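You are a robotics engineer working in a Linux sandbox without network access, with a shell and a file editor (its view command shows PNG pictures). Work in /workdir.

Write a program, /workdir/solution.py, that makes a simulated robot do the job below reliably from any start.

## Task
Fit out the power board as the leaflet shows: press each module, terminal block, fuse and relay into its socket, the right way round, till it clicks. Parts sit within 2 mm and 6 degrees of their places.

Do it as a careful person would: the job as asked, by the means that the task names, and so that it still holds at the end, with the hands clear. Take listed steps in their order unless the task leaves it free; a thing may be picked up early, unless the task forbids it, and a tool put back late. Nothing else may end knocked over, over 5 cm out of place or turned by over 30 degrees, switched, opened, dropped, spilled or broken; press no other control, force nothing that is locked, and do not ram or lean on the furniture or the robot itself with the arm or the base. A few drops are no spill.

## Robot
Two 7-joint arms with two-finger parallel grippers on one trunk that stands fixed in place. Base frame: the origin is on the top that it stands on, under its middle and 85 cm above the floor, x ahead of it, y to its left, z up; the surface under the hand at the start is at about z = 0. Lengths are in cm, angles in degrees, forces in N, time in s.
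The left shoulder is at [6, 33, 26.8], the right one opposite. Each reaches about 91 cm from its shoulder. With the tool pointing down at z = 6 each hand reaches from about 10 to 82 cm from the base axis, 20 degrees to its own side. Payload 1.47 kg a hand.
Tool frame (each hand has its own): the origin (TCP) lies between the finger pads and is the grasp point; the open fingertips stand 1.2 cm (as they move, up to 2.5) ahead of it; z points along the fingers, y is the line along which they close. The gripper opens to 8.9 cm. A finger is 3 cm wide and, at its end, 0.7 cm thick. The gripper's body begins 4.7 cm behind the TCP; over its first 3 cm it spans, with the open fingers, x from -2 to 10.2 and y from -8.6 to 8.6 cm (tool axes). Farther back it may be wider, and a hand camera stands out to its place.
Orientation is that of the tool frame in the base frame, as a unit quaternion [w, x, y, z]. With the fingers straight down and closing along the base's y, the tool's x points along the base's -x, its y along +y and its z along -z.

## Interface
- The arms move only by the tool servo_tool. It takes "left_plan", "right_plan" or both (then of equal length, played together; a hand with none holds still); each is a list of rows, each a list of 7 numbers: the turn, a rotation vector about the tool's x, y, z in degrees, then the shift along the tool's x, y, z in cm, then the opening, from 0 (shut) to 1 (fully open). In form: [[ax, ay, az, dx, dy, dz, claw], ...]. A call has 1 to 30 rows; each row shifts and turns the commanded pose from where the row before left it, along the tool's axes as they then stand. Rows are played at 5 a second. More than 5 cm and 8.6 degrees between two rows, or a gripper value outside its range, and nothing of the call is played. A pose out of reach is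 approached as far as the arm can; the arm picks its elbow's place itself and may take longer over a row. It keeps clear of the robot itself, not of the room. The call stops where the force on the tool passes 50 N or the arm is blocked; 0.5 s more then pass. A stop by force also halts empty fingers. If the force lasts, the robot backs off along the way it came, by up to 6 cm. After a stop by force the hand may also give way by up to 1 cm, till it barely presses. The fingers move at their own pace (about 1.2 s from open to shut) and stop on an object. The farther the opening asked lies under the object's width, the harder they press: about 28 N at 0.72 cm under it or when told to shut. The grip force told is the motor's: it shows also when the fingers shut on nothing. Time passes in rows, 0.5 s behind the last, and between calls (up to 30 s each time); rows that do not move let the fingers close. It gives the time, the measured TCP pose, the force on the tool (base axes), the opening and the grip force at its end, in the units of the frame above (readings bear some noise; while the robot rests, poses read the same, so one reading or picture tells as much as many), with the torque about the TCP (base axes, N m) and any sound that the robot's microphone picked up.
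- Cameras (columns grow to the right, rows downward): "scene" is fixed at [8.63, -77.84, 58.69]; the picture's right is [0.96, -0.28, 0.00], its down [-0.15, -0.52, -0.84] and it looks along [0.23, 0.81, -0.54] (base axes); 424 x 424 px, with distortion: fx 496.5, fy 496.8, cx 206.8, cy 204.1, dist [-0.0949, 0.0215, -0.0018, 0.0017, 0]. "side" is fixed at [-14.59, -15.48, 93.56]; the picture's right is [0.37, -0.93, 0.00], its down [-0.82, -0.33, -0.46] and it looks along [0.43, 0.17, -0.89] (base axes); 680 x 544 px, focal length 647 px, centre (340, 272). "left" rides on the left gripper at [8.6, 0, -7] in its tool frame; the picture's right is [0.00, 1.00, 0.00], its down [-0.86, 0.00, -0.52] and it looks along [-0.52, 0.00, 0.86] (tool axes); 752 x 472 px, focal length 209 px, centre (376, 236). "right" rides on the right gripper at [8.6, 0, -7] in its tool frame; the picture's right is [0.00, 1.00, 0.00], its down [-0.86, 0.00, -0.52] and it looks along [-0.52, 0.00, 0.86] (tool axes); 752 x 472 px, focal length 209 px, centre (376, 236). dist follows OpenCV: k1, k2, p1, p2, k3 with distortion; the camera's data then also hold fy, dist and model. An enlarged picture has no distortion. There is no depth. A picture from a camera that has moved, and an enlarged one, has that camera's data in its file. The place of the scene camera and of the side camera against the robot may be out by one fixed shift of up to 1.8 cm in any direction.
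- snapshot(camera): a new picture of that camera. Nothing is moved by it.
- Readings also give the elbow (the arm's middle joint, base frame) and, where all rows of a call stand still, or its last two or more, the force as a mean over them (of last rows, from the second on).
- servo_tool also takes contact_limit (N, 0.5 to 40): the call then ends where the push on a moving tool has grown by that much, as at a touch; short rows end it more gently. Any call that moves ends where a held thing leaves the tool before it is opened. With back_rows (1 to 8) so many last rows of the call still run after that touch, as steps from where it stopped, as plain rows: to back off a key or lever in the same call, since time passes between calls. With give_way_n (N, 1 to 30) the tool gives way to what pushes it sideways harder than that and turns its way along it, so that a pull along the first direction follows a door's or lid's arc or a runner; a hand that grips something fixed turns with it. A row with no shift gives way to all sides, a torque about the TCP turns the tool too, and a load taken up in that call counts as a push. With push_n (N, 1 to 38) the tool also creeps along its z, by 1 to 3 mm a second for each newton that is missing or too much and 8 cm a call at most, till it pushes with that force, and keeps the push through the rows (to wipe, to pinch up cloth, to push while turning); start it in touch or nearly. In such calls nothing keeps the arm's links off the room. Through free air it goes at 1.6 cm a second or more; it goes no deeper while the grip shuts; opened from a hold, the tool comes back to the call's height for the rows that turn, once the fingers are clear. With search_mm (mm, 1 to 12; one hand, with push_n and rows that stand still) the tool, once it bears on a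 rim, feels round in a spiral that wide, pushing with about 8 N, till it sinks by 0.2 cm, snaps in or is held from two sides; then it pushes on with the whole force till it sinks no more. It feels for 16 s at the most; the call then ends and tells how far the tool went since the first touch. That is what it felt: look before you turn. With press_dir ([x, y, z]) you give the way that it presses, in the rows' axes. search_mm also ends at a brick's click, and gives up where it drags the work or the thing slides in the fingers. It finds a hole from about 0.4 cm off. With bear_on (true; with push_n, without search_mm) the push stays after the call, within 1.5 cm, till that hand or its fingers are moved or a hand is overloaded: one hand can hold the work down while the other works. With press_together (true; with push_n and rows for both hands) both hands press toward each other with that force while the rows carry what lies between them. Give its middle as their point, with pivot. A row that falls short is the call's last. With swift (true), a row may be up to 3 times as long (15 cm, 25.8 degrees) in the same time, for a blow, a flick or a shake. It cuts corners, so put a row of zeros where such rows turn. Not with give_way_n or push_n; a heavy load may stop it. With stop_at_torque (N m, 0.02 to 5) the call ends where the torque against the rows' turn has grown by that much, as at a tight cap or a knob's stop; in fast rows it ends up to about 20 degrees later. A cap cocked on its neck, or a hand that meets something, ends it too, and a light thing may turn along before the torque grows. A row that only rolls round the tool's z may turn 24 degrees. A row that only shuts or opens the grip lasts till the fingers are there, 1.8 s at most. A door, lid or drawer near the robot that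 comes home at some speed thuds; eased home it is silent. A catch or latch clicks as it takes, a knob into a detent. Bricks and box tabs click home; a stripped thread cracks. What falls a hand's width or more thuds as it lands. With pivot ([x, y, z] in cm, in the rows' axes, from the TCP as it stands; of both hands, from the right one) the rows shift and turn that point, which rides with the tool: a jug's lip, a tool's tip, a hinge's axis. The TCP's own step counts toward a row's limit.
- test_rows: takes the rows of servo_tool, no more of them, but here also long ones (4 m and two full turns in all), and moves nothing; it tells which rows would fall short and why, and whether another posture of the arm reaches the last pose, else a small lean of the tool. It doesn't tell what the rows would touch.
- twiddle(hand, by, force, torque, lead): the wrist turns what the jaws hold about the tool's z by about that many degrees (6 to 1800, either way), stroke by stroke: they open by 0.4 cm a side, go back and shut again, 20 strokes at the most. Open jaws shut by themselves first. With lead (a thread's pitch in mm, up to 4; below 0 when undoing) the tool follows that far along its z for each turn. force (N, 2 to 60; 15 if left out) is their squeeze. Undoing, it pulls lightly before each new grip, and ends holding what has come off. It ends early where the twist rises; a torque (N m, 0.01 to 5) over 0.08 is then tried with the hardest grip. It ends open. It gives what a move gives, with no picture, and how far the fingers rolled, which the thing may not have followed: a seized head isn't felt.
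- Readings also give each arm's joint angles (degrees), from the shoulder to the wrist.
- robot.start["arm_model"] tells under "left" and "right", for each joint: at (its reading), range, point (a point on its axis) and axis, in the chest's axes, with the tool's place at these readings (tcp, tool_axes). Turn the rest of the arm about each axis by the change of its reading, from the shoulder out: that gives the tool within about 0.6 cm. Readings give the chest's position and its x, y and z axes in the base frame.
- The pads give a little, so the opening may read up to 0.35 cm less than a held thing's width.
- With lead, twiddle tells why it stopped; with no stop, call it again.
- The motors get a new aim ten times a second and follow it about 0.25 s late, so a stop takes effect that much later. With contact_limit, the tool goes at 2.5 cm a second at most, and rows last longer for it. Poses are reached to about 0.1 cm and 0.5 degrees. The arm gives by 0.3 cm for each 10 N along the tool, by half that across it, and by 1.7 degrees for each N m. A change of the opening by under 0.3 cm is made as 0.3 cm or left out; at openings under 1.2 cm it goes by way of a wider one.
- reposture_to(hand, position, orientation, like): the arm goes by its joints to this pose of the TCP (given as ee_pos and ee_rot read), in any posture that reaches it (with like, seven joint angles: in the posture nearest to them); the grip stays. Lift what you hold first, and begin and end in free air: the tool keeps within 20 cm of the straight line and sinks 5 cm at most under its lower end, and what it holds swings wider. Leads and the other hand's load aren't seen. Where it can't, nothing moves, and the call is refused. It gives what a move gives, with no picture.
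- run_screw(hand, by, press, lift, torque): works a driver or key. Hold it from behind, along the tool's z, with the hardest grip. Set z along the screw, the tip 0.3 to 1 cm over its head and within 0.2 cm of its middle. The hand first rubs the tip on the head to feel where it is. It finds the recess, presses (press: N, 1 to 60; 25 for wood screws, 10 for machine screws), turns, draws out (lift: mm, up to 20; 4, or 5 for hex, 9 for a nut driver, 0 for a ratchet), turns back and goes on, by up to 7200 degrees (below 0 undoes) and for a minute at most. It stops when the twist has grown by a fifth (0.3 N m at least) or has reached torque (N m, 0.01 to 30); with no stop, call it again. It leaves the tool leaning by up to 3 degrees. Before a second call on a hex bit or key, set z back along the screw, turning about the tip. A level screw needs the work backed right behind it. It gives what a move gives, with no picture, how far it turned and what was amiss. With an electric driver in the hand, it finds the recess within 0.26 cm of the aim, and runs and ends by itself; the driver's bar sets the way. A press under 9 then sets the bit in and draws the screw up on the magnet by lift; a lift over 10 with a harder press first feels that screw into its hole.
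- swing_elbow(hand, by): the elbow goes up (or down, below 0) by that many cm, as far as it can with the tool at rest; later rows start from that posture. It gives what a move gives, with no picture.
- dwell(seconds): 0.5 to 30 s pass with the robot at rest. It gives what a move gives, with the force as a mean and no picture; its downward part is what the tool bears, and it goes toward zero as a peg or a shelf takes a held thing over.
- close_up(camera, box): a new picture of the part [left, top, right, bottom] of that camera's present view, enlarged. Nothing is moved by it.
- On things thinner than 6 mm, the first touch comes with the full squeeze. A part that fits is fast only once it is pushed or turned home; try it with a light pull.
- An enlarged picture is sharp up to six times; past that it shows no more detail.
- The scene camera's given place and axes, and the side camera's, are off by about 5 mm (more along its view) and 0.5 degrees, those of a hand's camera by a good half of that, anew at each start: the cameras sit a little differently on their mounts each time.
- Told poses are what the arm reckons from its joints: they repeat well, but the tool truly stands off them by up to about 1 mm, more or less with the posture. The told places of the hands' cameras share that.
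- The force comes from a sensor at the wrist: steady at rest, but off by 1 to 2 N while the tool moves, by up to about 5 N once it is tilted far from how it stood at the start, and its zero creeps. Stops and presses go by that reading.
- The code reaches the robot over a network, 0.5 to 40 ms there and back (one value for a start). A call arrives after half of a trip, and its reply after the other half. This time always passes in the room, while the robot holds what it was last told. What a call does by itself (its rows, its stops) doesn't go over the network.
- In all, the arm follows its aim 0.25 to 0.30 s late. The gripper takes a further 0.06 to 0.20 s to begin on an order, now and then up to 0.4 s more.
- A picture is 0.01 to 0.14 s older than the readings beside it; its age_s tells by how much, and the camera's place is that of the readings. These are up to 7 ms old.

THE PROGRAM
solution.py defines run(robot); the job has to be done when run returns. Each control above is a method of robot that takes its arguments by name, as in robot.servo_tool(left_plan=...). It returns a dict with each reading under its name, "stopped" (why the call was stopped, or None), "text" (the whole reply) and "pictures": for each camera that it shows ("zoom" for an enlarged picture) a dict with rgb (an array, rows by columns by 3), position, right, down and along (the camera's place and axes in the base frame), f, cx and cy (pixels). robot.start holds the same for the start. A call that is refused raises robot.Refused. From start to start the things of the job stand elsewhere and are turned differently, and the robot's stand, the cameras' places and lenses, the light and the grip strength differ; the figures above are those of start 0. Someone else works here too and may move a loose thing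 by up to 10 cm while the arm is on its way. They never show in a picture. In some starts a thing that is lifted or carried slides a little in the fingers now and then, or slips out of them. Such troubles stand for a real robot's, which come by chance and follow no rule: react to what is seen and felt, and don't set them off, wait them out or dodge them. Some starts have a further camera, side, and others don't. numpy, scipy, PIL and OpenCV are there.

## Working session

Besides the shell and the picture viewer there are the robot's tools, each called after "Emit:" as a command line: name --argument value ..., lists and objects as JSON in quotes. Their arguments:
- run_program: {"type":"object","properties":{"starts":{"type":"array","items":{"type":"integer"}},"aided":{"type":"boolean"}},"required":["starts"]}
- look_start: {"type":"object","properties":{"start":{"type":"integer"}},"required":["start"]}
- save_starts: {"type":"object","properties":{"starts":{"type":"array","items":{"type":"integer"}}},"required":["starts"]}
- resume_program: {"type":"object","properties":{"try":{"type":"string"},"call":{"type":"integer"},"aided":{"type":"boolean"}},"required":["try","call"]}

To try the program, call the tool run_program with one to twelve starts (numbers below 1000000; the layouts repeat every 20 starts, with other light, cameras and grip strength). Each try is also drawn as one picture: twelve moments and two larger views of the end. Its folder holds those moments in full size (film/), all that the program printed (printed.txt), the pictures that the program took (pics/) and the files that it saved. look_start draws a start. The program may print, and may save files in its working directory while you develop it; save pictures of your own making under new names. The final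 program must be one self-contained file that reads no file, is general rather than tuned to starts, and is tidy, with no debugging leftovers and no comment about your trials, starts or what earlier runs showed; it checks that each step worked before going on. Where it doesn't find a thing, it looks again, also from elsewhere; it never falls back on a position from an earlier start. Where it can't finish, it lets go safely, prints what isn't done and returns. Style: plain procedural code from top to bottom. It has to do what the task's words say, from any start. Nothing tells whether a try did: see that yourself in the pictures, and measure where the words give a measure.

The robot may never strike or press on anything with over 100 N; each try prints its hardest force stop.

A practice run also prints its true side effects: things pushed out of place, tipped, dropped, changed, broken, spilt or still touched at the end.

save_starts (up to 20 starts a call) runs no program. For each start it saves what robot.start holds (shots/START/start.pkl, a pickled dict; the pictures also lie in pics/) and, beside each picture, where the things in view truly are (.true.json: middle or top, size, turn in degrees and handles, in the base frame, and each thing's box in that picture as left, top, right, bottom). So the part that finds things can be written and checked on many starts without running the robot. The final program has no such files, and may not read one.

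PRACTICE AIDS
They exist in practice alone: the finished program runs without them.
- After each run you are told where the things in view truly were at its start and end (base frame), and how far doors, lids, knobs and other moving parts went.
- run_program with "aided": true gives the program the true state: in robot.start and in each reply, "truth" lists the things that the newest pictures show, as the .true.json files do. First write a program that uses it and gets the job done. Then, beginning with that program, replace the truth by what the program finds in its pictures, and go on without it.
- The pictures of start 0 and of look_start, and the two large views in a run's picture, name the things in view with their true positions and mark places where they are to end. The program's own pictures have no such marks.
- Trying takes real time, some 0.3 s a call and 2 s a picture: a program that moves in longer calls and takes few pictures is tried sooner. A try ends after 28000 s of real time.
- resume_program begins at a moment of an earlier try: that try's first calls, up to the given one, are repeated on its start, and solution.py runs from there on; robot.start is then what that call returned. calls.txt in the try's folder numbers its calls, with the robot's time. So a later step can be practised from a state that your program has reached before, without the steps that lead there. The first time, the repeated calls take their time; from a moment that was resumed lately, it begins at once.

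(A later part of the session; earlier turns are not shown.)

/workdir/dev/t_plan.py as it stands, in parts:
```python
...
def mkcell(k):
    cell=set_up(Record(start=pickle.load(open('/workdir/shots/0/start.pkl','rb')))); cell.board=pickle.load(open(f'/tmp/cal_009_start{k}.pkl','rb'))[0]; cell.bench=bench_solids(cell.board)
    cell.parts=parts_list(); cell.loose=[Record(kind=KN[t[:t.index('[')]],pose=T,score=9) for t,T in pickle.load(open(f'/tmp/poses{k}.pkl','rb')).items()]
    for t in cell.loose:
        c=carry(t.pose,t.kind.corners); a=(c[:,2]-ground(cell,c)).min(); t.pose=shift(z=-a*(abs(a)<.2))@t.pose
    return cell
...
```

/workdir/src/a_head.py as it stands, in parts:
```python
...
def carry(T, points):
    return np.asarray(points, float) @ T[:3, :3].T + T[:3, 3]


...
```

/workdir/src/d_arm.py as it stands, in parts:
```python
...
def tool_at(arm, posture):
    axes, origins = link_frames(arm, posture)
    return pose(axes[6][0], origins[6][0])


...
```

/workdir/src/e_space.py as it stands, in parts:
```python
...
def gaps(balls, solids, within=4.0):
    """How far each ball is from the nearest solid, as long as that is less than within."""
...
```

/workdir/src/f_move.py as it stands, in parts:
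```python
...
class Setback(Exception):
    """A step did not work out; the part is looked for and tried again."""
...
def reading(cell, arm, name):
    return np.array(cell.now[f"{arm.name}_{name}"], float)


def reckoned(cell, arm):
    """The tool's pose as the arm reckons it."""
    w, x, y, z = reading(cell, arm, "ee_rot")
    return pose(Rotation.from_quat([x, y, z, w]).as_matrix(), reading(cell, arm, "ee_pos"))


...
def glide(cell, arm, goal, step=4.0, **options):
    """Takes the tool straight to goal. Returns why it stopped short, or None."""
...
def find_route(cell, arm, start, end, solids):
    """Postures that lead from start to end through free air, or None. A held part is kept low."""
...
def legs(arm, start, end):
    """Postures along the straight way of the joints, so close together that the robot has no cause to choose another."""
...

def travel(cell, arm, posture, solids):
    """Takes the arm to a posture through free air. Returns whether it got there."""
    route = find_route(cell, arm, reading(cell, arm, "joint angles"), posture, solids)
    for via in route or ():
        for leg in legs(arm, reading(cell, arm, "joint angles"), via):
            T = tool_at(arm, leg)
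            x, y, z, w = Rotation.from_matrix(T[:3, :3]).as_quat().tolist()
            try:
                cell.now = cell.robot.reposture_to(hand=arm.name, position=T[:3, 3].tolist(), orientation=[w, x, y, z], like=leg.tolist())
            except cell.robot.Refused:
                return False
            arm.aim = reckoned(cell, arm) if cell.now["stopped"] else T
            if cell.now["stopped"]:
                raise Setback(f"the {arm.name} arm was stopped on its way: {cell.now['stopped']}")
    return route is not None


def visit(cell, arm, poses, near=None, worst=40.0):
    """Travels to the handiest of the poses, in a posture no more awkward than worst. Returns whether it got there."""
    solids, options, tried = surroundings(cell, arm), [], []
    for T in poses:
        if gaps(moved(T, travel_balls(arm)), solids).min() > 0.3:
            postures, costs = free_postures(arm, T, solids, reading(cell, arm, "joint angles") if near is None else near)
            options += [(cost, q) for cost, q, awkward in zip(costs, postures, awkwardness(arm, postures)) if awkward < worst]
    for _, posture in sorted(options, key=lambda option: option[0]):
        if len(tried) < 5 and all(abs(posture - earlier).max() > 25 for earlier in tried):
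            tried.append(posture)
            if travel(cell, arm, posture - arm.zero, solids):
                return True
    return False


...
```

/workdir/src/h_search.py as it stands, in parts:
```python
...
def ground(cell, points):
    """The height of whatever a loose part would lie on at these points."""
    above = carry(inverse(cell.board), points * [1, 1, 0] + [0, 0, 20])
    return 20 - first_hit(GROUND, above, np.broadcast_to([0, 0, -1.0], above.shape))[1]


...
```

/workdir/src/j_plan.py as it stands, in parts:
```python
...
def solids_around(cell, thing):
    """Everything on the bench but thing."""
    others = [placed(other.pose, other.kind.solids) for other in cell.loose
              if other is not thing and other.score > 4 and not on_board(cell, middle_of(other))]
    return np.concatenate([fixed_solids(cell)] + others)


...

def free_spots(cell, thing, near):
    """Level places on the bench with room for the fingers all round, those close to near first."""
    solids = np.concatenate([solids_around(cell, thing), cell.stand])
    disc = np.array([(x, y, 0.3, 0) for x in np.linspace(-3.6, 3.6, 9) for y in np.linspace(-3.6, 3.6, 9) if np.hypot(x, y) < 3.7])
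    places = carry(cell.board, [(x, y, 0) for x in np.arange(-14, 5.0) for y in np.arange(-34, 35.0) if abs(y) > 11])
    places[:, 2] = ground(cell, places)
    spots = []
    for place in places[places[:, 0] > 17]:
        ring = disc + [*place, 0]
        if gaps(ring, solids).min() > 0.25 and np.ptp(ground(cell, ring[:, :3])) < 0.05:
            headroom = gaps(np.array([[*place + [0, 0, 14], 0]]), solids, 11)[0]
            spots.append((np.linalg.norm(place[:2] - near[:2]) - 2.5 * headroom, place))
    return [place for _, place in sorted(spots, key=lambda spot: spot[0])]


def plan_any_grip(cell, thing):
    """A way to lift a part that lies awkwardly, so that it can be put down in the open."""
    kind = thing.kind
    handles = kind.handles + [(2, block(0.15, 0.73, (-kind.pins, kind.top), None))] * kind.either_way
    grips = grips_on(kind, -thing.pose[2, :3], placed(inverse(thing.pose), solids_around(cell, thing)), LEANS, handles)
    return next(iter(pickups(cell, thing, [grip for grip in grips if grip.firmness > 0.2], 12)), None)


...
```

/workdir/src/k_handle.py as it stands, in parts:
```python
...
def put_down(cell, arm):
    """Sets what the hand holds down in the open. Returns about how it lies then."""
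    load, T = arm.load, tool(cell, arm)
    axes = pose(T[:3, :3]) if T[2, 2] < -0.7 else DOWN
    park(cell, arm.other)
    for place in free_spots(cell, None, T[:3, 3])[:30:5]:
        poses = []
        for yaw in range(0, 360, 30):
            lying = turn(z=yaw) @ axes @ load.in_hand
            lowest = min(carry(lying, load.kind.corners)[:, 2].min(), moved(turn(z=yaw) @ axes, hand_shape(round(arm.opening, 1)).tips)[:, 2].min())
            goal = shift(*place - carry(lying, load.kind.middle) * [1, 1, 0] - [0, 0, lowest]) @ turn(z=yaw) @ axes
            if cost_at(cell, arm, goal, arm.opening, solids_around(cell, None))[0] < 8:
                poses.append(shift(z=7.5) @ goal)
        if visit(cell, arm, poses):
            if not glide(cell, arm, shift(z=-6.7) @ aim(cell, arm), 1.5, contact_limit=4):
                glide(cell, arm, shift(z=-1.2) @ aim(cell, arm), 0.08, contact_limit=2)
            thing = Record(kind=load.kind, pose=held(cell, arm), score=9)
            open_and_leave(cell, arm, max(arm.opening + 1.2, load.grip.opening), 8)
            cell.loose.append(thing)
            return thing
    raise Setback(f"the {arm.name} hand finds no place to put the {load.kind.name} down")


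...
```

```bash
cd /workdir && cat src/h_search.py; cat dev/boards.py; ls runs; cat dv.sh
```

```text
# ---------------------------------------------------------------- working out a part's pose from pictures

MAP_SCALE, MAP_HALF, BINS = 24, 4.5, 12
MAP_SIZE = int(2 * MAP_HALF * MAP_SCALE)
SQUARE_TURNS = Rotation.create_group("O").as_matrix()
SIGHTS = np.array([[np.cos(2.39996 * k) * np.sqrt(1 - z * z), np.sin(2.39996 * k) * np.sqrt(1 - z * z), z]
                   for k, z in enumerate(np.linspace(-0.997, 0.997, 300))])


def describe(name, blocks, paint, handles, cut, top, overlap=0.0):
    """All that is known beforehand about one kind of part.

    handles are the boxes by which it can be gripped, each with the axis that the fingers close along. When it passes from
    hand to hand, the second hand gets what is above the height cut. top is the height at which it is pressed from above.
    overlap is how far the fingertips can reach down beside its socket.
    """
    model = build_model(blocks)
    low, high = model.low.min(0), model.high.max(0)
    corners = np.array([[(b.low, b.high)[side][axis] for axis, side in enumerate(sides)]
                        for b in blocks for sides in itertools.product((0, 1), repeat=3)])
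    hull, middle, body = ConvexHull(corners), (low + high) / 2, (model.low[0] + model.high[0]) / 2
    normals, offsets = hull.equations[:, :3], hull.equations[:, 3]
    feet = body - normals * (normals @ body + offsets)[:, None]
    return Record(name=name, blocks=blocks, model=model, solids=solids_of(blocks), paint=paint, middle=middle, body=body, pins=-low[2],
                  corners=corners[hull.vertices], radius=np.linalg.norm(corners - middle, axis=1).max(), templates=None,
                  rests_on=normals[(feet @ normals.T + offsets).max(1) < 1e-3], handles=handles, cut=cut, top=top, overlap=overlap,
                  either_way="fuse" in name)


def paint_evidence(image):
    """For each pixel and paint, from -1 to 1, how much the pixel's colour speaks for that paint rather than for the bench."""
    tint, level = chroma(image), image.mean(-1)
    strength = np.linalg.norm(tint, axis=-1)
    shade = np.log((level + 6) / (np.percentile(level, 70) + 6))
    plain = np.clip(1.6 - strength / 0.2, -1, 0)
    layers = []
    for name, colour in PAINTS.items():
        wanted = chroma(np.array(colour, float))
        if name in ("black", "hole"):
            layers.append(np.clip(-0.5 - 0.8 * shade, -0.5, 0.5) + plain)
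        elif name == "white":
            layers.append(np.clip(0.6 + shade, -1, 0.4) + plain)
        elif np.linalg.norm(wanted) < 0.1:
            layers.append(plain)
        else:
            along = tint @ unit(wanted)
            astray = np.sqrt(np.maximum(strength ** 2 - along ** 2, 0))
            layers.append(np.clip((along - 1.3 * astray) / np.linalg.norm(wanted) * 5 - (2.5 if name == "yellow" else 1.6), -1, 1))
    return np.array(layers, np.float32)


def edge_evidence(image):
    """For each pixel and direction, from 0 to 1, how clearly an edge runs that way."""
    logged = np.log(image + 8)
    dx, dy = (cv2.Sobel(logged, cv2.CV_32F, k, 1 - k, scale=1 / 8) for k in (1, 0))
    angles = np.arange(BINS, dtype=np.float32) * np.pi / BINS
    slopes = np.array([abs(dy * np.cos(a) - dx * np.sin(a)).max(-1) for a in angles])
    steepest = slopes.max(0) + 1e-6
    return steepest ** 2 / (steepest ** 2 + max(0.03, 3 * np.median(steepest)) ** 2) * (slopes / steepest) ** 10


def evidence_about(view, target):
    """A view turned to face target, with its evidence for edges and paints in three degrees of sharpness."""
    origin = view.eye[:3, 3]
    distance, ahead = np.linalg.norm(target - origin), unit(target - origin)
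    right = unit(np.cross(view.eye[:3, 1], ahead))
    lens = Record(eye=pose(np.array([right, np.cross(ahead, right), ahead]).T, origin), f=MAP_SCALE * distance,
                  centre=np.full(2, MAP_SIZE / 2), view=view)
    steps = np.arange(2 * MAP_SIZE) / 2 - 0.25
    points = origin + distance * rays(lens, np.stack(np.meshgrid(steps, steps), -1))
    lens.image = cv2.resize(sample(view.image, project(view, points)[0]), (MAP_SIZE, MAP_SIZE), interpolation=cv2.INTER_AREA)
    edges, paints = edge_evidence(lens.image), paint_evidence(lens.image)
    lens.maps = []
    for slack in (5, 2, 0.8):
        disc = cv2.getStructuringElement(cv2.MORPH_ELLIPSE, (2 * int(slack) + 1,) * 2)
        spread = np.array([cv2.GaussianBlur(cv2.dilate(layer, disc), (0, 0), 0.7 * slack) for layer in edges])
        blurred = np.array([cv2.GaussianBlur(layer, (0, 0), 0.6 * slack) for layer in paints])
        maps = np.concatenate([spread - 0.25 - 0.5 * spread.mean(0), blurred])
        maps[:, [0, -1]] = maps[:, :, [0, -1]] = -0.3
        lens.maps.append(maps.astype(np.float32))
    return lens


def template(kind, eye, count=None):
    """Points on a part as seen from eye: place, way along the edge (none inside a face), paint and weight."""
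    point, along, _, inner, _ = silhouette(kind.model, eye)
    ahead = unit(kind.middle - eye)
    length = 0.12 * np.linalg.norm(np.cross(along, ahead), axis=1) * np.where(inner == PAINT_INDEX["gold"], 0.3, 1)
    right = unit(np.cross(ahead, [0.3, 0.5, 0.8]))
    steps = np.linspace(-kind.radius, kind.radius, 26 if count else 60)
    sight = kind.middle - eye + (steps[:, None, None] * right + steps[:, None] * np.cross(ahead, right)).reshape(-1, 3)
    box, reach = first_hit(kind.model, eye, sight)
    met = box >= 0
    area = np.full(met.sum(), (steps[1] - steps[0]) ** 2 * 1.4)
    rows = [np.c_[point, along, inner, length], np.c_[eye + sight[met] * reach[met, None], 0 * sight[met], kind.model.paint[box[met]], area]]
    if count:
        for k, some in enumerate(rows):
            total = some[:, 7].cumsum()
            rows[k] = some[np.searchsorted(total, (np.arange(count) + 0.5) / count * total[-1])]
            rows[k][:, 7] = total[-1] / count
    return np.concatenate(rows).astype(np.float32)


def match(lens, sharpness, rows, turns, origins):
    """What each template row adds to the score, for many poses at once."""
    axes = (turns.transpose(0, 2, 1) @ lens.eye[:3, :3]).astype(np.float32)
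    q = rows[..., :3] @ axes + ((origins - lens.eye[:3, 3]) @ lens.eye[:3, :3]).astype(np.float32)[:, None]
    way = rows[..., 3:6] @ axes
    column, row = (np.clip(np.float32(lens.f) * q[..., k] / q[..., 2] + (MAP_SIZE / 2 + 0.5), 0, MAP_SIZE - 1).astype(np.int32) for k in (0, 1))
    direction = (np.arctan2(way[..., 1], way[..., 0]) * (BINS / np.pi) + (BINS + 0.5)).astype(np.int32) % BINS
    layer = np.where(rows[..., 3:6].any(-1), direction, BINS + rows[..., 6].astype(np.int32))
    return lens.maps[sharpness].ravel()[(layer * MAP_SIZE + row) * MAP_SIZE + column] * rows[..., 7]


def rough_scores(kind, lenses, sharpness, turns, middles):
    if kind.templates is None:
        kind.templates = np.array([template(kind, kind.middle + 22 * sight, 40) for sight in SIGHTS])
    scores = np.zeros(len(turns))
    for first in range(0, len(turns), 1000):
        some = slice(first, first + 1000)
        for lens in lenses:
            sight = np.einsum("nj,njk->nk", lens.eye[:3, 3] - middles[some], turns[some])
            rows = kind.templates[(sight @ SIGHTS.T).argmax(1)]
            scores[some] += match(lens, sharpness, rows, turns[some], middles[some] - turns[some] @ kind.middle).sum(1)
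    return scores


def shown_rows(kind, lens, T):
    rows = template(kind, carry(inverse(T), lens.eye[:3, 3]))
    return rows[~hidden(lens.view, carry(T, rows[:, :3]))]


def exact_score(kind, lens, T):
    """How well a view bears out a pose: in all, by the edges alone, and the length of those edges."""
    rows = shown_rows(kind, lens, T)
    gains, edges = match(lens, 2, rows[None], T[None, :3, :3], T[None, :3, 3])[0], rows[:, 3:6].any(1)
    return gains.sum(), gains[edges].sum(), rows[edges, 7].sum()


def ground(cell, points):
    """The height of whatever a loose part would lie on at these points."""
    above = carry(inverse(cell.board), points * [1, 1, 0] + [0, 0, 20])
    return 20 - first_hit(GROUND, above, np.broadcast_to([0, 0, -1.0], above.shape))[1]


def climb(cell, kind, lenses, turns, middles):
    """Improves many guesses side by side, dropping the poorer ones as the evidence gets sharper."""
    for sharpness, keep, angle, step in ((0, 400, 10, 0.2), (0, 250, 8, 0.15), (0, 150, 6, 0.12), (1, 100, 5, 0.09), (1, 60, 4, 0.07),
                                         (1, 40, 3, 0.05), (1, 40, 2, 0.03)):
        best = np.argsort(-rough_scores(kind, lenses, sharpness, turns, middles))[:keep]
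        shake = cell.random.normal(size=(len(best), 16, 6)) * (np.arange(16) > 0)[:, None] * cell.random.uniform(0.3, 1.3, (len(best), 16, 1))
        turns = Rotation.from_rotvec(shake[..., :3].reshape(-1, 3) * angle, degrees=True).as_matrix() @ turns[best].repeat(16, 0)
        middles = middles[best].repeat(16, 0) + shake[..., 3:].reshape(-1, 3) * step
        scores = rough_scores(kind, lenses, sharpness, turns, middles).reshape(-1, 16)
        best = (scores.argmax(1) + 16 * np.arange(len(scores)))[np.argsort(-scores.max(1))]
        turns, middles = turns[best], middles[best]
    return [pose(rot, middle - rot @ kind.middle) for rot, middle in zip(turns, middles)]


def alike(kind, A, B):
    distance, angle = apart(A @ shift(*kind.middle), B @ shift(*kind.middle))
    return distance < 0.4 and (angle < 20 or kind.either_way and apart(A @ turn(z=180), B)[1] < 20)


def aligned(kind, view, T):
    """The view shifted by the little that its arm's reading is off, so that it shows the part at T."""
    seen, _ = fit_pose(kind.model, T, [view], (0.03, 0.03, 0.03, 0, 0, 0), (0.12, 0.08, 0.05, 0.03))
    return Record(**{**vars(view), "eye": shift(*T[:3, 3] - seen[:3, 3]) @ view.eye})


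def pose_in(cell, kind, views, target, radius):
    """The likeliest pose of a part that lies within radius of target, how well it fits, and its lead over other poses."""
    lenses = [evidence_about(view, target) for view in views]
    count = int(8000 + 8000 * radius ** 2)
    lying = np.concatenate([[np.eye(3)] * 12, SQUARE_TURNS])[cell.random.integers(36, size=count)]
    lying[::4] = Rotation.random(len(lying[::4]), random_state=cell.random).as_matrix()
    turns = about_z(cell.random.uniform(0, 360, count)) @ lying
    middles = target + cell.random.uniform(-radius, radius, (count, 3))
    middles[:, 2] = ground(cell, middles) - (turns[:, 2] @ (kind.corners - kind.middle).T).min(1)
    return best_of(cell, kind, views, lenses, distinct(kind, climb(cell, kind, lenses, turns, middles), 3))


def best_of(cell, kind, views, lenses, guesses):
    """Weighs the guesses, and the first one's look-alikes, against each other."""
    twins = [guesses[0] @ shift(*kind.body) @ pose(rot) @ shift(*-kind.body) for rot in SQUARE_TURNS]
    rivals = np.array(twins + guesses)
    rivals = distinct(kind, climb(cell, kind, lenses, rivals[:, :3, :3], rivals[:, :3, :3] @ kind.middle + rivals[:, :3, 3]), 5)
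    depth = 0.2 if len(views) > 1 else 0.03
    fits = []
    for T in rivals:
        if len(views) > 1 and not fits:
            views = [aligned(kind, view, T) for view in views]
            lenses = [evidence_about(view, carry(T, kind.middle)) for view in views]
        T = fit_pose(kind.model, T, views, (0.2, 0.2, depth, 6, 6, 6))[0]
        fits.append((*np.sum([exact_score(kind, lens, T) for lens in lenses], axis=0), T))
    score, by_edges, length, best = max(fits, key=lambda fit: fit[0])
    second = max([other for other, _, _, T in fits if not alike(kind, T, best)], default=0)
    return Record(kind=kind, pose=best, score=score, lead=score - second, merit=min(by_edges, score) / max(length, 4 * len(views)))


def track(cell, kind, views, T, spreads, axes=np.eye(3)):
    """Finds a part again close to T, and tells how well the last view shows it there.

    Each of spreads is a way in which the part may have moved, the likeliest first: how far along the axes and how much
    about them. It counts as having stayed, or as having moved in the likelier way, unless another pose is clearly better.
    """
    frame, spreads, best = pose(axes, carry(T, kind.middle)), np.array(spreads, float), None
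    lenses = [evidence_about(view, frame[:3, 3]) for view in views]
    terms = [(kind.model, view, lambda x: nudged(T, x, frame)) for view in views]
    for spread in [0 * spreads[0], *spreads]:
        x = np.zeros(6)
        for sharpness, narrowing in ((0, 1.3), (0, 0.7), (1, 0.5), (1, 0.25), (2, 0.12), (2, 0.06)) * int(spread.any()):
            tries = x + cell.random.normal(size=(500, 6)) * spread * narrowing * (np.arange(500) > 0)[:, None]
            turns = Rotation.from_rotvec(tries[:, 3:] @ axes.T, degrees=True).as_matrix() @ T[:3, :3]
            origins = frame[:3, 3] + tries[:, :3] @ axes.T - turns @ kind.middle
            scores = -0.06 * ((tries / (spread + 1e-9)) ** 2).sum(1)
            for lens in lenses:
                rows = shown_rows(kind, lens, nudged(T, x, frame))
                scores += match(lens, sharpness, rows[None, rows[:, 3:6].any(1)], turns, origins).sum(1)
            x = tries[scores.argmax()]
        found = nudged(T, fit_edges(terms, x, np.minimum(spreads.max(0), [0.03] * 3 + [1] * 3), (0.06, 0.04, 0.03, 0.015))[0], frame)
        _, by_edges, length = np.array([exact_score(kind, lens, found) for lens in lenses]).T
        if best is None or by_edges.sum() > best[0] + 0.12 + 0.09 * abs(best[0]):
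            best = by_edges.sum(), found, by_edges[-1] / max(length[-1], 2)
    return best[1:]


def distinct(kind, poses, count):
    kept = []
    for T in poses:
        if len(kept) < count and not any(alike(kind, T, other) for other in kept):
            kept.append(T)
    return kept


GROUND = build_model([block(150, 150, (-9, TABLE), "bench", edges=False), block(9.1, 25, (-9, MAT_TOP), "bench", edges=False),
                      block(about(-4.8, 0.3), about(17.8, 6.3), (-9, FOAM_TOP - 0.65), "bench", edges=False),
                      block(5.9, 9.2, (-9, 0), "bench")], 3)
COVER = build_model([block(9.0, 24.9, (-9, MAT_TOP - 0.15), "bench"), block(about(-4.8, 0.75), about(17.8, 6.25), (-9, FOAM_TOP - 0.05), "bench")], 9)
CONTROLLER = describe("controller module", controller_blocks(), "blue",
                      [(1, block(1.9, 0.905, (0, 0.41), None)), (0, block((-2.07, 2.15), 0.9, (0.25, 0.45), None))], -0.1, 0.525, 0.18)
DRIVER = describe("driver module", driver_blocks(), "purple",
                  [(0, block(0.455, 0.45, (0.5, 1.4), None)), (1, block(0.455, 0.45, (0.5, 1.4), None)),
                   (0, block(1.185, 0.785, (0.25, 0.41), None)), (1, block(1.0, 0.785, (0.2, 0.41), None))], 0.82, 1.4)
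TERMINALS = {poles: describe(f"{size} terminal block", terminal_blocks(poles), "green",
                             [(axis, terminal_blocks(poles)[0]) for axis in (0, 1)], 0.6, 1.21) for poles, size in ((4, "large"), (2, "small"))}
FUSES = {colour: describe(f"{colour} blade fuse", fuse_blocks(colour), colour,
                          [(0, block(0.25, 0.93, (0, 1.235), None)), (1, block(0.22, 0.93, (0, 1.235), None))], 0.78, 1.235) for colour in FUSE_SEATS}
RELAY = describe("plug-in relay", relay_blocks(), "black", [(axis, relay_blocks()[0]) for axis in (0, 1)], 1.3, 2.49)
KINDS = [CONTROLLER, DRIVER, *TERMINALS.values(), *FUSES.values(), RELAY]


def parts_list():
    """What goes where, in the leaflet's order."""
    places = [(CONTROLLER, CONTROLLER_SEAT), (DRIVER, DRIVER_SEAT)] + [(TERMINALS[poles], TERMINAL_SEATS[poles]) for poles in TERMINALS]
    places += [(FUSES[colour], seat) for colour, seat in FUSE_SEATS.items()] + [(RELAY, seat) for seat in RELAY_SEATS]
    return [Record(kind=kind, seat=shift(*seat), fitted=False) for kind, seat in places]
BX={0: (27.8, -3), 1: (27.8, -3), 2: (27.8, -13), 3: (22.8, -3), 4: (22.8, -3), 5: (27.8, 2), 6: (27.8, -3), 7: (27.8, -3), 8: (27.8, -3), 9: (27.8, -3), 10: (27.8, -3), 11: (22.8, 2), 12: (27.8, 2), 13: (27.8, -13), 14: (27.8, -3), 15: (27.8, -3), 16: (27.8, -3), 17: (27.8, -13), 18: (22.8, -8), 19: (22.8, -8)}
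002_start3
003_start0
004_start2
005_start2
006_start2
006_start22
007_start2
008_start0
008_start3
009_start21
009_start22
009_start23
009_start24
009_start25
009_start26
009_start27
009_start28
009_start29
009_start30
010_start0
010_start8
011_start8
012_start8
013_start8
014_start12
014_start8
015_start8
016_start8
017_start8
#!/bin/bash
# usage: dv.sh run from-regex to-regex
awk "/$2/,/$3/" runs/$1/dev.txt | sed -E "s/(left|right) joints allow a turn about the tool's z of: \[[^]]*\]( \| )?//g; s/<run<<module>//; s/<run//; s/the force on the tool changed by as much as was asked.*/TOUCH/; s/\{'contact_limit': ([0-9.]+)\}/cl\1/; s/ +/ /g" | cut -c1-${4:-220}
```

```bash
cd /workdir && grep -hE "REFUSED" runs/014_start8/dev.txt runs/014_start12/dev.txt | cut -c1-330 | head -8; echo; for r in 015 016 017; do echo $r; cut -c1-260 runs/${r}_start8/printed.txt | head -24; done
```

```text
# 469 travel<visit<put_in reposture_to REFUSED it found no way there; nothing moved [37.22848685028909, -7.635112677256585, 19.629688242718736, 143.0019179064539, 3.659418794509288, 44.43263690101285, -35.97373283083169]
# 470 travel<visit<put_in reposture_to REFUSED it found no way there; nothing moved [65.59152101960225, -7.286424040617821, -8.697653179551578, 143.02007383202331, -1.5534412964890516, 44.368054205302684, -31.97373283083169]
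# 472 travel<visit<put_in reposture_to REFUSED it found no way there; nothing moved [-41.846369487553815, 36.62840412874304, 102.06469027648238, 140.03899808421136, -43.59603033299509, 57.78332644296582, 0.026267169168309245]
# 473 travel<visit<put_in reposture_to REFUSED it found no way there; nothing moved [-7.024879542533887, -8.847318019121737, 56.275030722152984, 138.5978766373624, -57.255708614306045, 7.973607455269139, 4.313133584584158]
# 474 travel<visit<put_in reposture_to REFUSED it found no way there; nothing moved [10.886485165211553, -6.6785498676228645, 38.46531403989527, 138.96136591003398, -62.448522008966506, 7.218280413966333, 98.31313358458416]
# 475 travel<visit<put_down reposture_to REFUSED it found no way there; nothing moved [-8.237916158120653, 30.19886763376524, 67.34292284229353, 133.59488119811684, -80.04264449082103, 12.395243262046366, -3.9737328308316906]
# 476 travel<visit<put_down reposture_to REFUSED it found no way there; nothing moved [18.523826980402923, 14.331112416206096, 48.61547158548485, 132.77997797125684, -78.0660872504017, 19.77092558549577, 36.02626716916831]
# 477 travel<visit<put_down reposture_to REFUSED it found no way there; nothing moved [10.235185167481982, 16.76489136863368, 47.61755332563632, 138.10077219873966, -51.303478407298805, -0.8123127538154129, -23.97373283083169]

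015
t: 601.6
left_ee_pos: [26.6, -4.01, 17.75]
left_ee_rot: [-0.065, -0.417, 0.862, -0.279]
left_wrist_force: [-0.7, 0.4, 0.0]
left_ft_torque: [-0.03, -0.09, 0.05]
left_opening: 0.53
left_gripper_force: 26.3
left_joint angles: [-16.4, -5.6, 58.0, 134.6, -128.1, -29.8, 52.3]
left_elbow: [7.2, 28.7, 56.21]
right_ee_pos: [27.55, -57.89, 30.45]
right_ee_rot: [0.0, 0.982, -0.187, -0.015]
right_wrist_force: [0.3, -0.3, -0.4]
right_ft_torque: [0.03, 0.06, -0.01]
right_opening: 3.09
right_gripper_force: 0.1
right_joint angles: [7.9, -40.8, -40.8, 129.1, -25.7, 86.3, -1.2]
right_elbow: [-9.5, -38.6, 51.6]
chest position: [-0.0, 0.02, 26.82]
chest axes: [[1.0, 0.0, 0.0], [0.0, 1.0, 0.0], [0.0, 0.0, 1.0]]
first refused [-41.8  36.6 102.  140.  -43.6  57.8 -30. ] it found no way there; nothing moved
same OK [ -16.4   -5.6   58.   134.6 -128.1  -29.8   52.3] [ -16.4   -5.6   57.9  134.7 -128.   -29.8   52.1] 602.5 0.53 None
j1 OK [  -8.4   -5.6   58.   134.6 -128.1  -29.8   52.3] [  -7.7   -5.3   57.4  134.5 -128.5  -29.6   52.7] 603.4 0.53 None
back OK [ -16.4   -5.6   58.   134.6 -128.1  -29.8   52.3] [ -11.8   -4.9   53.9  134.3 -129.8  -29.2   54. ] 604.3 0.53 None
j1 OK [ -24.4   -5.6   58.   134.6 -128.1  -29.8   52.3] [ -23.9   -5.1   57.5  134.4 -128.7  -29.6   52.6] 605.2 0.53 None
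016
17 refused
017
loaded again R R R R R R R R R R R R R R R R
jittered R R R R R 3.2/1.6(1) R R
shut again R R R R R R R R
empty 1.4/1.5(1) 1.4/1.6(2) 1.6/1.7(1) 1.6/1.7(1) 1.3/1.5(0) 1.6/1.7(1) 1.9/2.0(0) 2.1/2.3(3) 1.7/1.8(2) 2.5/2.5(1) 2.2/2.3(1) 2.0/2.1(4) 2.1/2.0(4) 1.5/1.7(4) 1.5/1.5(4) 1.9/2.0(0)
```

```bash
cd /workdir && python3 - <<'EOF'
import re
p='src/f_move.py'; s=open(p).read()
old=s[s.index('def travel(cell, arm, posture, solids):'):s.index('def visit(')]
new='''def swing(cell, arm, posture, halvings=4):
    """One leg of a journey. What the robot will not do in one go is done in halves. Returns whether the arm got there."""
    T = tool_at(arm, posture)
    x, y, z, w = Rotation.from_matrix(T[:3, :3]).as_quat().tolist()
    try:
        cell.now = cell.robot.reposture_to(hand=arm.name, position=T[:3, 3].tolist(), orientation=[w, x, y, z], like=posture.tolist())
    except cell.robot.Refused:
        if not halvings:
            return arm.load is not None and not glide(cell, arm, tool_at(arm, posture + arm.zero))
        halfway = (reading(cell, arm, "joint angles") + posture) / 2
        return swing(cell, arm, halfway, halvings - 1) and swing(cell, arm, posture, halvings - 1)
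    arm.aim = reckoned(cell, arm) if cell.now["stopped"] else T
    if cell.now["stopped"]:
        raise Setback(f"the {arm.name} arm was stopped on its way: {cell.now['stopped']}")
    return True


def travel(cell, arm, posture, solids):
    """Takes the arm to a posture through free air. Returns whether it got there."""
    route = find_route(cell, arm, reading(cell, arm, "joint angles"), posture, solids)
    return route is not None and all(swing(cell, arm, leg) for via in route for leg in legs(arm, reading(cell, arm, "joint angles"), via))


'''
s=s.replace(old,new); open(p,'w').write(s)

p='src/j_plan.py'; s=open(p).read()
old=s[s.index('def free_spots('):s.index('def plan_any_grip(')]
new='''def free_spots(cell, near):
    """Level places on the bench with room for the fingers all round; the roomiest and those close to near first."""
    solids, spots = np.concatenate([solids_around(cell, None), cell.stand]), []
    radii = np.arange(0.5, 6.1, 0.5)
    rings = np.array([[(r * np.cos(a), r * np.sin(a), 0.3, 0) for a in np.arange(24) * np.pi / 12] for r in radii])
    places = carry(cell.board, [(x, y, 0) for x in np.arange(-14, 5.0) for y in np.arange(-34, 35.0) if abs(y) > 11])
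    places[:, 2] = ground(cell, places)
    for place in places[places[:, 0] > 17]:
        around = rings + [*place, 0]
        level = abs(ground(cell, around[..., :3].reshape(-1, 3)) - place[2]).reshape(len(radii), -1) < 0.05
        room = 0.5 * np.cumprod((gaps(around, solids) > 0.25).all(1) & (level.all(1) | (radii > 3))).sum()
        if room >= 3:
            headroom = gaps(np.array([[*place + [0, 0, 14], 0]]), solids, 11)[0]
            spots.append((np.linalg.norm(place[:2] - near[:2]) - 2.5 * headroom - 12 * room, place))
    return [place for _, place in sorted(spots, key=lambda spot: spot[0])]


'''
s=s.replace(old,new); open(p,'w').write(s)
p='src/k_handle.py'; s=open(p).read()
s=s.replace('free_spots(cell, None, T[:3, 3])','free_spots(cell, T[:3, 3])'); open(p,'w').write(s)
EOF
cat dev/lib.py; sed -n 1,60p dev/t_plan.py; grep -n "put_down\|pose_in blue" runs/014_start8/dev.txt | cut -c1-200 | head -40
```

```text
import sys,glob
for _f in sorted(glob.glob('/workdir/src/[a-y]_*.py')): exec(compile(open(_f).read(),_f,'exec'))
np.set_printoptions(precision=3,suppress=True,linewidth=200)
def mkview(l,C=None,M=None):
    if C is None: C,M=l['position'],np.array([l['right'],l['down'],l['along']])
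    M=Rotation.from_matrix(M).as_matrix()
    return Record(image=cv2.GaussianBlur(l['rgb'].astype(np.float32),(0,0),0.8),eye=pose(M.T,C),f=l['f'],centre=np.array([l['cx'],l['cy']])-0.5,blockers=[])
def draw(view,items,gamma=0.7,r=1,up=1):
    im=np.ascontiguousarray((255*(np.clip(view.image,0,255)/255)**gamma).astype(np.uint8)[...,::-1])
    if up!=1: im=cv2.resize(im,None,fx=up,fy=up,interpolation=cv2.INTER_CUBIC)
    for model,T in items:
        for p in outline(model,T,view).pixel: cv2.circle(im,tuple((((p+.5)*up-.5)*16).round().astype(int)),16*r,(255,0,255) ,-1,cv2.LINE_AA,4)
    return im
def crop(im,view,X,r,size=None,up=1):
    p,d=project(view,np.array([X],float));r=int(r*view.f/d[0]*up)
    M=np.float32([[1,0,r-p[0,0]*up],[0,1,r-p[0,1]*up]]);o=cv2.warpAffine(im,M,(2*r,2*r))
    return cv2.resize(o,(size,size),interpolation=cv2.INTER_AREA) if size else o
def load2(run):
    import pickle
    L=pickle.load(open(f'/workdir/runs/{run}/log.pkl','rb')); V=[]
    for k,l in enumerate(L):
        bgr=cv2.imdecode(l['png'],1)
        V.append(Record(**{**l,'bgr':bgr,'number':k},image=cv2.GaussianBlur(bgr[...,::-1].astype(np.float32),(0,0),0.8)/l['white'].astype(np.float32),blockers=[(hand_shape(round(l['opening'],1)).model,l['tool'])],shadowless=False))
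    return V
def show(v,g=.65): return np.ascontiguousarray((255*(v.bgr/255.)**g).astype(np.uint8))
def wires(im,v,solids,col=(0,255,0)):
    for r in solids:
        T=pose(r[:9].reshape(3,3),r[9:12]); h=r[12:15]+r[15]
        c=np.array(list(itertools.product(*zip(-h,h))),float)
        for i in range(8):
            for j in (1,2,4):
                if not i&j:
                    p,d=project(v,carry(T,np.linspace(c[i],c[i|j],30)))
                    for k in range(29):
                        if min(d[k],d[k+1])>2 and abs(p[k:k+2]).max()<5000: cv2.line(im,tuple(p[k].round().astype(int)),tuple(p[k+1].round().astype(int)),col,1,cv2.LINE_AA)
def load3(run):
    """old logs, recalibrated with the joint-zero model"""
    import pickle,os
    V=load2(run)
    if not hasattr(V[0],'bias'): return V
    cell=set_up(Record(start=pickle.load(open('/workdir/shots/0/start.pkl','rb')))); cell.board=V[-1].board
    for v in V: v.tool=shift(*v.bias)@v.tool
    f=f'/tmp/cal_{run}.pkl'
    if not os.path.exists(f):
        g=globals(); keep=g['board_sightings']
        g['board_sightings']=lambda cell,arm:[(v,fit_pose(BOARD,cell.board,[v],(1,1,1,2,2,2),(.8,.6,.5,.4,.3,.2,.12,.06,.03))[0]) for v in [v for v in V if v.tag=='calib' and v.hand==arm.name][1:]]
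        calibrate(cell); g['board_sightings']=keep
        pickle.dump((cell.board,{a.name:(a.mount,a.zero) for a in cell.arms}),open(f,'wb'))
    B,S=pickle.load(open(f,'rb'))
    for v in V:
        arm=cell.arms[v.hand=='left']; v.tool=true_tool(arm,v.tool,v.joints,S[v.hand][1]); v.eye=v.tool@S[v.hand][0]; v.board=B; v.blockers=[(v.blockers[0][0],v.tool)]
    return V
from lib import *
import pickle,time,sys
from multiprocessing import Pool
KN={k.name:k for k in KINDS}
def mkcell(k):
    cell=set_up(Record(start=pickle.load(open('/workdir/shots/0/start.pkl','rb')))); cell.board=pickle.load(open(f'/tmp/cal_009_start{k}.pkl','rb'))[0]; cell.bench=bench_solids(cell.board)
    cell.parts=parts_list(); cell.loose=[Record(kind=KN[t[:t.index('[')]],pose=T,score=9) for t,T in pickle.load(open(f'/tmp/poses{k}.pkl','rb')).items()]
    for t in cell.loose:
        c=carry(t.pose,t.kind.corners); a=(c[:,2]-ground(cell,c)).min(); t.pose=shift(z=-a*(abs(a)<.2))@t.pose
    return cell
def gs(g): return f"ax{abs(g.pose[:3,1]).argmax()} w{g.width:.2f}/{g.opening:.1f} f{g.firmness:.2f}"
def job(k):
    cell=mkcell(k); out=[]
    for part in cell.parts:
        th=[t for t in cell.loose if t.kind is part.kind][0]; t0=time.time()
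        p=plan_direct(cell,part,th); how='D'
        if not p: p=plan_handover(cell,part,th); how='H'
        s=f"{k} {part.kind.name[:8]:8} tilt{np.degrees(np.arccos(th.pose[2,2])):4.0f} {time.time()-t0:4.1f}s "
        if p: s+=f"{how} {p.arm.name[0]} {gs(p.grip)} lean{np.degrees(np.arccos(-(th.pose@p.grip.pose)[2,2])):3.0f} awk{awkwardness(p.arm,p.posture[None])[0]:.1f}"
        else: s+=f'NONE {middle_of(th)-cell.board[:3,3]}'
        if p and how=='H': s+=f" | {gs(p.taking)} meet {p.meeting.pose[:3,3].round(0)} c{p.meeting.cost:.1f}"
        if not p or how=='H' and 'blad' in part.kind.name: out.append(s)
        cell.loose=[t for t in cell.loose if t is not th]; part.fitted=True
    return out
if __name__=='__main__': print('\n'.join(sum(Pool(2).map(job,range(21,31)),[])))
36:   pose_in blue blade fuse [14] [17.47 12.11  0.1 ] tilt 80 score 6.5 merit 0.35 lead 0.1
61:   pose_in blue blade fuse [18, 19] [ 30.18 -17.84   1.76] tilt 66 score 3.4 merit 0.07 lead 0.2
218:#244 t304.1 travel<visit<put_down l  [28.05 10.9  11.17] q [ 47 -12  -4 149   2  53  12]  
219:#245 t307.4 put_down<recover<fit l {'contact_limit': 4} [28.04 10.95  4.41] F [-0.2 -0.5  0.3] w 1.47 g 27.6  
220:#246 t310.8 put_down<recover<fit l {'contact_limit': 2} [28.07 10.92  3.62] F [-0.2 -0.3  0.6] w 1.47 g 28.2 stopped in row 14 (left hand): the force on the tool changed by as much as was asked; t
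221:#247 t312.0 set_fingers<open_and_leave<put_down l  [28.07 10.92  3.62] F [-0.2 -0.5  0.2] w 2.69 g 0.0  
222:#248 t315.8 open_and_leave<put_down<recover l {'contact_limit': 10} [29.3  10.26 11.51] F [-0.3 -0.2 -0.1] w 2.69 g 0.0  
350:   pose_in blue blade fuse [88, 89] [17.52 12.13  0.25] tilt 86 score 11.7 merit 0.37 lead 2.4
374:#413 t513.7 travel<visit<put_down r  [26.88 11.77 10.97] q [  68   13   -3  121    1   46 -132]  
375:#414 t517.0 put_down<fit_once<fit r {'contact_limit': 4} [26.81 11.7   4.27] F [ 0.4 -0.2 -0.4] w 1.91 g 27.9  
376:#415 t520.7 put_down<fit_once<fit r {'contact_limit': 2} [26.83 11.8   3.45] F [ 0.  -0.1 -0.1] w 1.91 g 27.7 stopped in row 16 (right hand): the force on the tool changed by as much as was asked;
377:#416 t521.9 set_fingers<open_and_leave<put_down r  [26.83 11.8   3.44] F [-0.1 -0.1 -0.6] w 3.13 g 0.1  
378:#417 t525.7 open_and_leave<put_down<fit_once r {'contact_limit': 10} [26.81 11.77 11.43] F [ 0.  -1.  -0.4] w 3.13 g 0.0  
382:   pose_in blue blade fuse [93, 94] [27.79 12.06  1.09] tilt 86 score 13.1 merit 0.42 lead 4.7
432:# 475 travel<visit<put_down reposture_to REFUSED it found no way there; nothing moved [-8.237916158120653, 30.19886763376524, 67.34292284229353, 133.59488119811684, -80.04264449082103, 12.39524326
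433:# 476 travel<visit<put_down reposture_to REFUSED it found no way there; nothing moved [18.523826980402923, 14.331112416206096, 48.61547158548485, 132.77997797125684, -78.0660872504017, 19.77092558
434:# 477 travel<visit<put_down reposture_to REFUSED it found no way there; nothing moved [10.235185167481982, 16.76489136863368, 47.61755332563632, 138.10077219873966, -51.303478407298805, -0.8123127
435:# 478 travel<visit<put_down reposture_to REFUSED it found no way there; nothing moved [48.369778999590416, 9.909193814776318, 17.17959142460266, 133.75360821968297, -70.23604985636082, 13.05384081
436:# 479 travel<visit<put_down reposture_to REFUSED it found no way there; nothing moved [23.028409910201862, 23.39224903661872, 57.73095061505074, 123.81749128380987, -72.22301560260912, 50.44496536
437:# 480 travel<visit<put_down reposture_to REFUSED it found no way there; nothing moved [-0.17188759407260512, 21.284187598185852, 60.803558959311644, 136.27413548217498, -76.71040522499435, 5.93711
438:# 481 travel<visit<put_down reposture_to REFUSED it found no way there; nothing moved [14.638082766992682, 14.278594991977263, 56.810927913791964, 134.34633053700028, -79.13184183400764, 23.135358
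439:# 482 travel<visit<put_down reposture_to REFUSED it found no way there; nothing moved [48.97857900901908, 8.395810313250417, 20.62533540617651, 135.32035264079892, -70.86436144453486, 15.338262240
440:# 483 travel<visit<put_down reposture_to REFUSED it found no way there; nothing moved [19.799551529288927, 27.457865466276875, 66.41264250858755, 124.3873258047998, -74.88301654743574, 56.94974590
441:# 484 travel<visit<put_down reposture_to REFUSED it found no way there; nothing moved [-15.139737986957773, 46.54231721613639, 81.37753724572497, 135.27978510983326, -93.75569723850344, 30.1898217
442:# 485 travel<visit<put_down reposture_to REFUSED it found no way there; nothing moved [-0.09975271310425021, 27.12354493028812, 64.50809014867399, 128.53567395268712, -86.24351586903438, 28.037299
443:# 486 travel<visit<put_down reposture_to REFUSED it found no way there; nothing moved [-6.308944060641507, 30.350390993448425, 60.809094369515954, 130.64152002910987, -67.3665918357373, 9.27424557
444:# 487 travel<visit<put_down reposture_to REFUSED it found no way there; nothing moved [25.473347968851662, 15.566036310735141, 35.15927496182234, 129.54018032070238, -74.46558638023626, 14.7637426
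445:# 488 travel<visit<put_down reposture_to REFUSED it found no way there; nothing moved [5.235302531060608, 21.534659888218755, 49.54866938302066, 134.6863969233186, -40.53796365690175, 1.2752814760
446:# 489 travel<visit<put_down reposture_to REFUSED it found no way there; nothing moved [60.33183210337007, 12.4594417860566, -1.2646580729078574, 131.4236799378992, -61.50191409338817, 7.1044435656
447:# 490 travel<visit<put_down reposture_to REFUSED it found no way there; nothing moved [2.4259384100869616, 22.655555987219316, 59.39749438877681, 134.4597362217353, -76.49042489713153, 7.174769240
448:# 491 travel<visit<put_down reposture_to REFUSED it found no way there; nothing moved [15.561251347824621, 16.825172244025538, 57.07649733321771, 132.33567211049754, -79.79311932657666, 25.3831893
449:# 492 travel<visit<put_down reposture_to REFUSED it found no way there; nothing moved [46.163828010017376, 10.218595921070003, 24.312087352574398, 133.31552174774293, -71.02882199743321, 16.850704
450:# 493 travel<visit<put_down reposture_to REFUSED it found no way there; nothing moved [23.005317839806853, 13.664079796601332, 38.678855407759364, 138.88236830251685, -49.74654327333277, -2.226678
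451:# 494 travel<visit<put_down reposture_to REFUSED it found no way there; nothing moved [75.83854465311434, 9.179612799464108, -6.233876628979013, 134.25156928010972, -64.38832083893347, 12.49210764
452:# 495 travel<visit<put_down reposture_to REFUSED it found no way there; nothing moved [18.503953736083485, 19.162735183956933, 51.138994911541175, 128.79915885723497, -79.23128411361444, 24.163834
453:# 496 travel<visit<put_down reposture_to REFUSED it found no way there; nothing moved [3.089012359882288, 26.235729725676094, 57.14913019345822, 131.00762639304185, -71.80701220616581, 8.268531631
454:# 497 travel<visit<put_down reposture_to REFUSED it found no way there; nothing moved [43.60868365355841, 13.397252846730854, 23.856260745419583, 129.78444666829057, -70.4793347835855, 16.14507346
455:# 498 travel<visit<put_down reposture_to REFUSED it found no way there; nothing moved [19.681150293613367, 17.680911194507285, 40.535826215791104, 135.26145713434644, -44.94624265444689, -0.406133
456:# 499 travel<visit<put_down reposture_to REFUSED it found no way there; nothing moved [25.095210342167505, 28.24300198893143, 58.0847838532111, 119.32763085587396, -74.1558607043607, 54.3967160547
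457:# 500 travel<visit<put_down reposture_to REFUSED it found no way there; nothing moved [0.3969930721151502, 29.169628585463684, 58.526240906460885, 129.41297142793573, -70.91202701875422, 9.8132134
```

```bash
cd /workdir/dev && export OMP_NUM_THREADS=1 OPENBLAS_NUM_THREADS=1 && cat > t_spots.py <<'EOF'
from t_plan import *
for k in (21,22,23,25,27,28):
    cell=mkcell(k)
    for n in (9,4):
        cell.loose=cell.loose[-n:]
        t=time.time(); S=free_spots(cell,np.array([20.,12,10])); print(k,n,cell.board[:2,3].round(0),len(S),'%.1fs'%(time.time()-t),[tuple((s-cell.board[:3,3]).round(0)) for s in S[:30:5]])
EOF
python3 t_spots.py | sed 's/np.float64//g; s/[()]//g'
```

```text
21 9 [28. -3.] 158 0.3s [-10.0, 31.0, -2.0, 3.0, 30.0, -2.0, 4.0, 31.0, -2.0, -9.0, 32.0, -2.0, -5.0, -20.0, -1.0, -0.0, -32.0, -2.0]
21 4 [28. -3.] 256 0.2s [4.0, 22.0, -1.0, -10.0, 31.0, -2.0, -0.0, -16.0, -1.0, -3.0, -17.0, -1.0, -0.0, -17.0, -1.0, -4.0, -18.0, -1.0]
22 9 [ 28. -13.] 164 0.2s [3.0, 22.0, -1.0, 1.0, 22.0, -1.0, -6.0, 30.0, -2.0, 4.0, 21.0, -1.0, -10.0, 33.0, -2.0, -5.0, 29.0, -2.0]
22 4 [ 28. -13.] 268 0.2s [3.0, 22.0, -1.0, -4.0, 30.0, -2.0, -2.0, 30.0, -2.0, -2.0, 31.0, -2.0, -6.0, 31.0, -2.0, 4.0, 30.0, -2.0]
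23 9 [23. -3.] 136 0.2s [1.0, 21.0, -1.0, 2.0, 22.0, -1.0, 2.0, 30.0, -2.0, -4.0, -21.0, -1.0, -1.0, -22.0, -1.0, 3.0, -22.0, -1.0]
23 4 [23. -3.] 213 0.1s [3.0, 21.0, -1.0, 2.0, 21.0, -1.0, 2.0, 20.0, -1.0, -3.0, -16.0, -1.0, 1.0, -16.0, -1.0, -2.0, -17.0, -1.0]
25 9 [28.  2.] 188 0.2s [3.0, 20.0, -1.0, -6.0, 30.0, -2.0, -7.0, 30.0, -2.0, -1.0, 30.0, -2.0, -5.0, -32.0, -2.0, -1.0, -32.0, -2.0]
25 4 [28.  2.] 278 0.2s [-4.0, -16.0, -1.0, -6.0, -17.0, -1.0, -3.0, -17.0, -1.0, -6.0, -18.0, -1.0, -4.0, -18.0, -1.0, 2.0, -17.0, -1.0]
27 9 [28. -3.] 239 0.2s [4.0, 21.0, -1.0, -6.0, 30.0, -2.0, -8.0, 30.0, -2.0, -2.0, -20.0, -1.0, -5.0, 31.0, -2.0, -1.0, 30.0, -2.0]
27 4 [28. -3.] 278 0.2s [4.0, 21.0, -1.0, -2.0, -16.0, -1.0, -4.0, -17.0, -1.0, -1.0, -17.0, -1.0, -6.0, 30.0, -2.0, -4.0, -18.0, -1.0]
28 9 [28. -3.] 190 0.2s [4.0, 21.0, -1.0, 3.0, 22.0, -1.0, 3.0, 18.0, -1.0, 1.0, 30.0, -2.0, 1.0, 15.0, -1.0, 2.0, 31.0, -2.0]
28 4 [28. -3.] 263 0.2s [4.0, 21.0, -1.0, 3.0, 22.0, -1.0, -3.0, -16.0, -1.0, -5.0, -17.0, -1.0, -2.0, -17.0, -1.0, -6.0, -18.0, -1.0]
```

```bash
cd /workdir && python3 - <<'EOF'
p='src/j_plan.py'; s=open(p).read()
s=s.replace('''    radii = np.arange(0.5, 6.1, 0.5)
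    rings = np.array([[(r * np.cos(a), r * np.sin(a), 0.3, 0) for a in np.arange(24) * np.pi / 12] for r in radii])
''','''    radii = np.arange(0.5, 10.1, 0.5)
    funnel = np.array([[(r * np.cos(a), r * np.sin(a), max(0.3, r - 4.7), 0) for a in np.arange(24) * np.pi / 12] for r in radii])
''').replace('around = rings +','around = funnel +').replace('- 2.5 * headroom - 12 * room','- 2.5 * headroom - 25 * np.sqrt(room)')
open(p,'w').write(s)
EOF
cd dev; python3 t_spots.py | sed 's/np.float64//g; s/[()]//g; s/\.0//g'
```

```text
21 9 [28. -3.] 158 0.6s [3, 22, -1, -8, 30, -2, -7, 29, -2, 3, 30, -2, -5, -32, -2, -2, -32, -2]
21 4 [28. -3.] 256 0.3s [4, 22, -1, -6, -17, -1, 2, -16, -1, -0, -17, -1, 4, 20, -1, 3, -17, -1]
22 9 [ 28. -13.] 164 0.5s [3, 22, -1, 4, 22, -1, -8, 31, -2, -8, 32, -2, -10, 33, -2, -9, 33, -2]
22 4 [ 28. -13.] 268 0.3s [3, 22, -1, -5, 31, -2, 1, 21, -1, -9, 32, -2, -2, 31, -2, -10, 31, -2]
23 9 [23. -3.] 136 0.3s [1, 21, -1, -3, -22, -1, 2, -22, -1, -5, -21, -1, 1, 19, -1, 0, 30, -2]
23 4 [23. -3.] 213 0.2s [2, 22, -1, 3, 19, -1, -1, -16, -1, -3, -17, -1, -0, -17, -1, 2, 20, -1]
25 9 [28.  2.] 188 0.5s [3, 21, -1, -5, -31, -2, 1, 19, -1, -4, -32, -2, 1, -32, -2, -3, -33, -2]
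25 4 [28.  2.] 278 0.3s [-2, -16, -1, -4, -17, -1, -1, -17, -1, 1, -17, -1, -6, -19, -1, 1, -18, -1]
27 9 [28. -3.] 239 0.4s [-2, -20, -1, -3, -22, -1, 0, 16, -1, -6, 30, -2, -4, 30, -2, -3, 30, -2]
27 4 [28. -3.] 278 0.3s [-2, -16, -1, -4, -17, -1, -1, -17, -1, 1, -17, -1, -1, -18, -1, 1, -18, -1]
28 9 [28. -3.] 190 0.6s [2, 22, -1, 4, 20, -1, 0, 14, -1, 2, 19, -1, -1, 30, -2, 2, 15, -1]
28 4 [28. -3.] 263 0.3s [2, 22, -1, -0, -16, -1, -3, -17, -1, 3, 21, -1, -4, -18, -1, 4, 21, -1]
```

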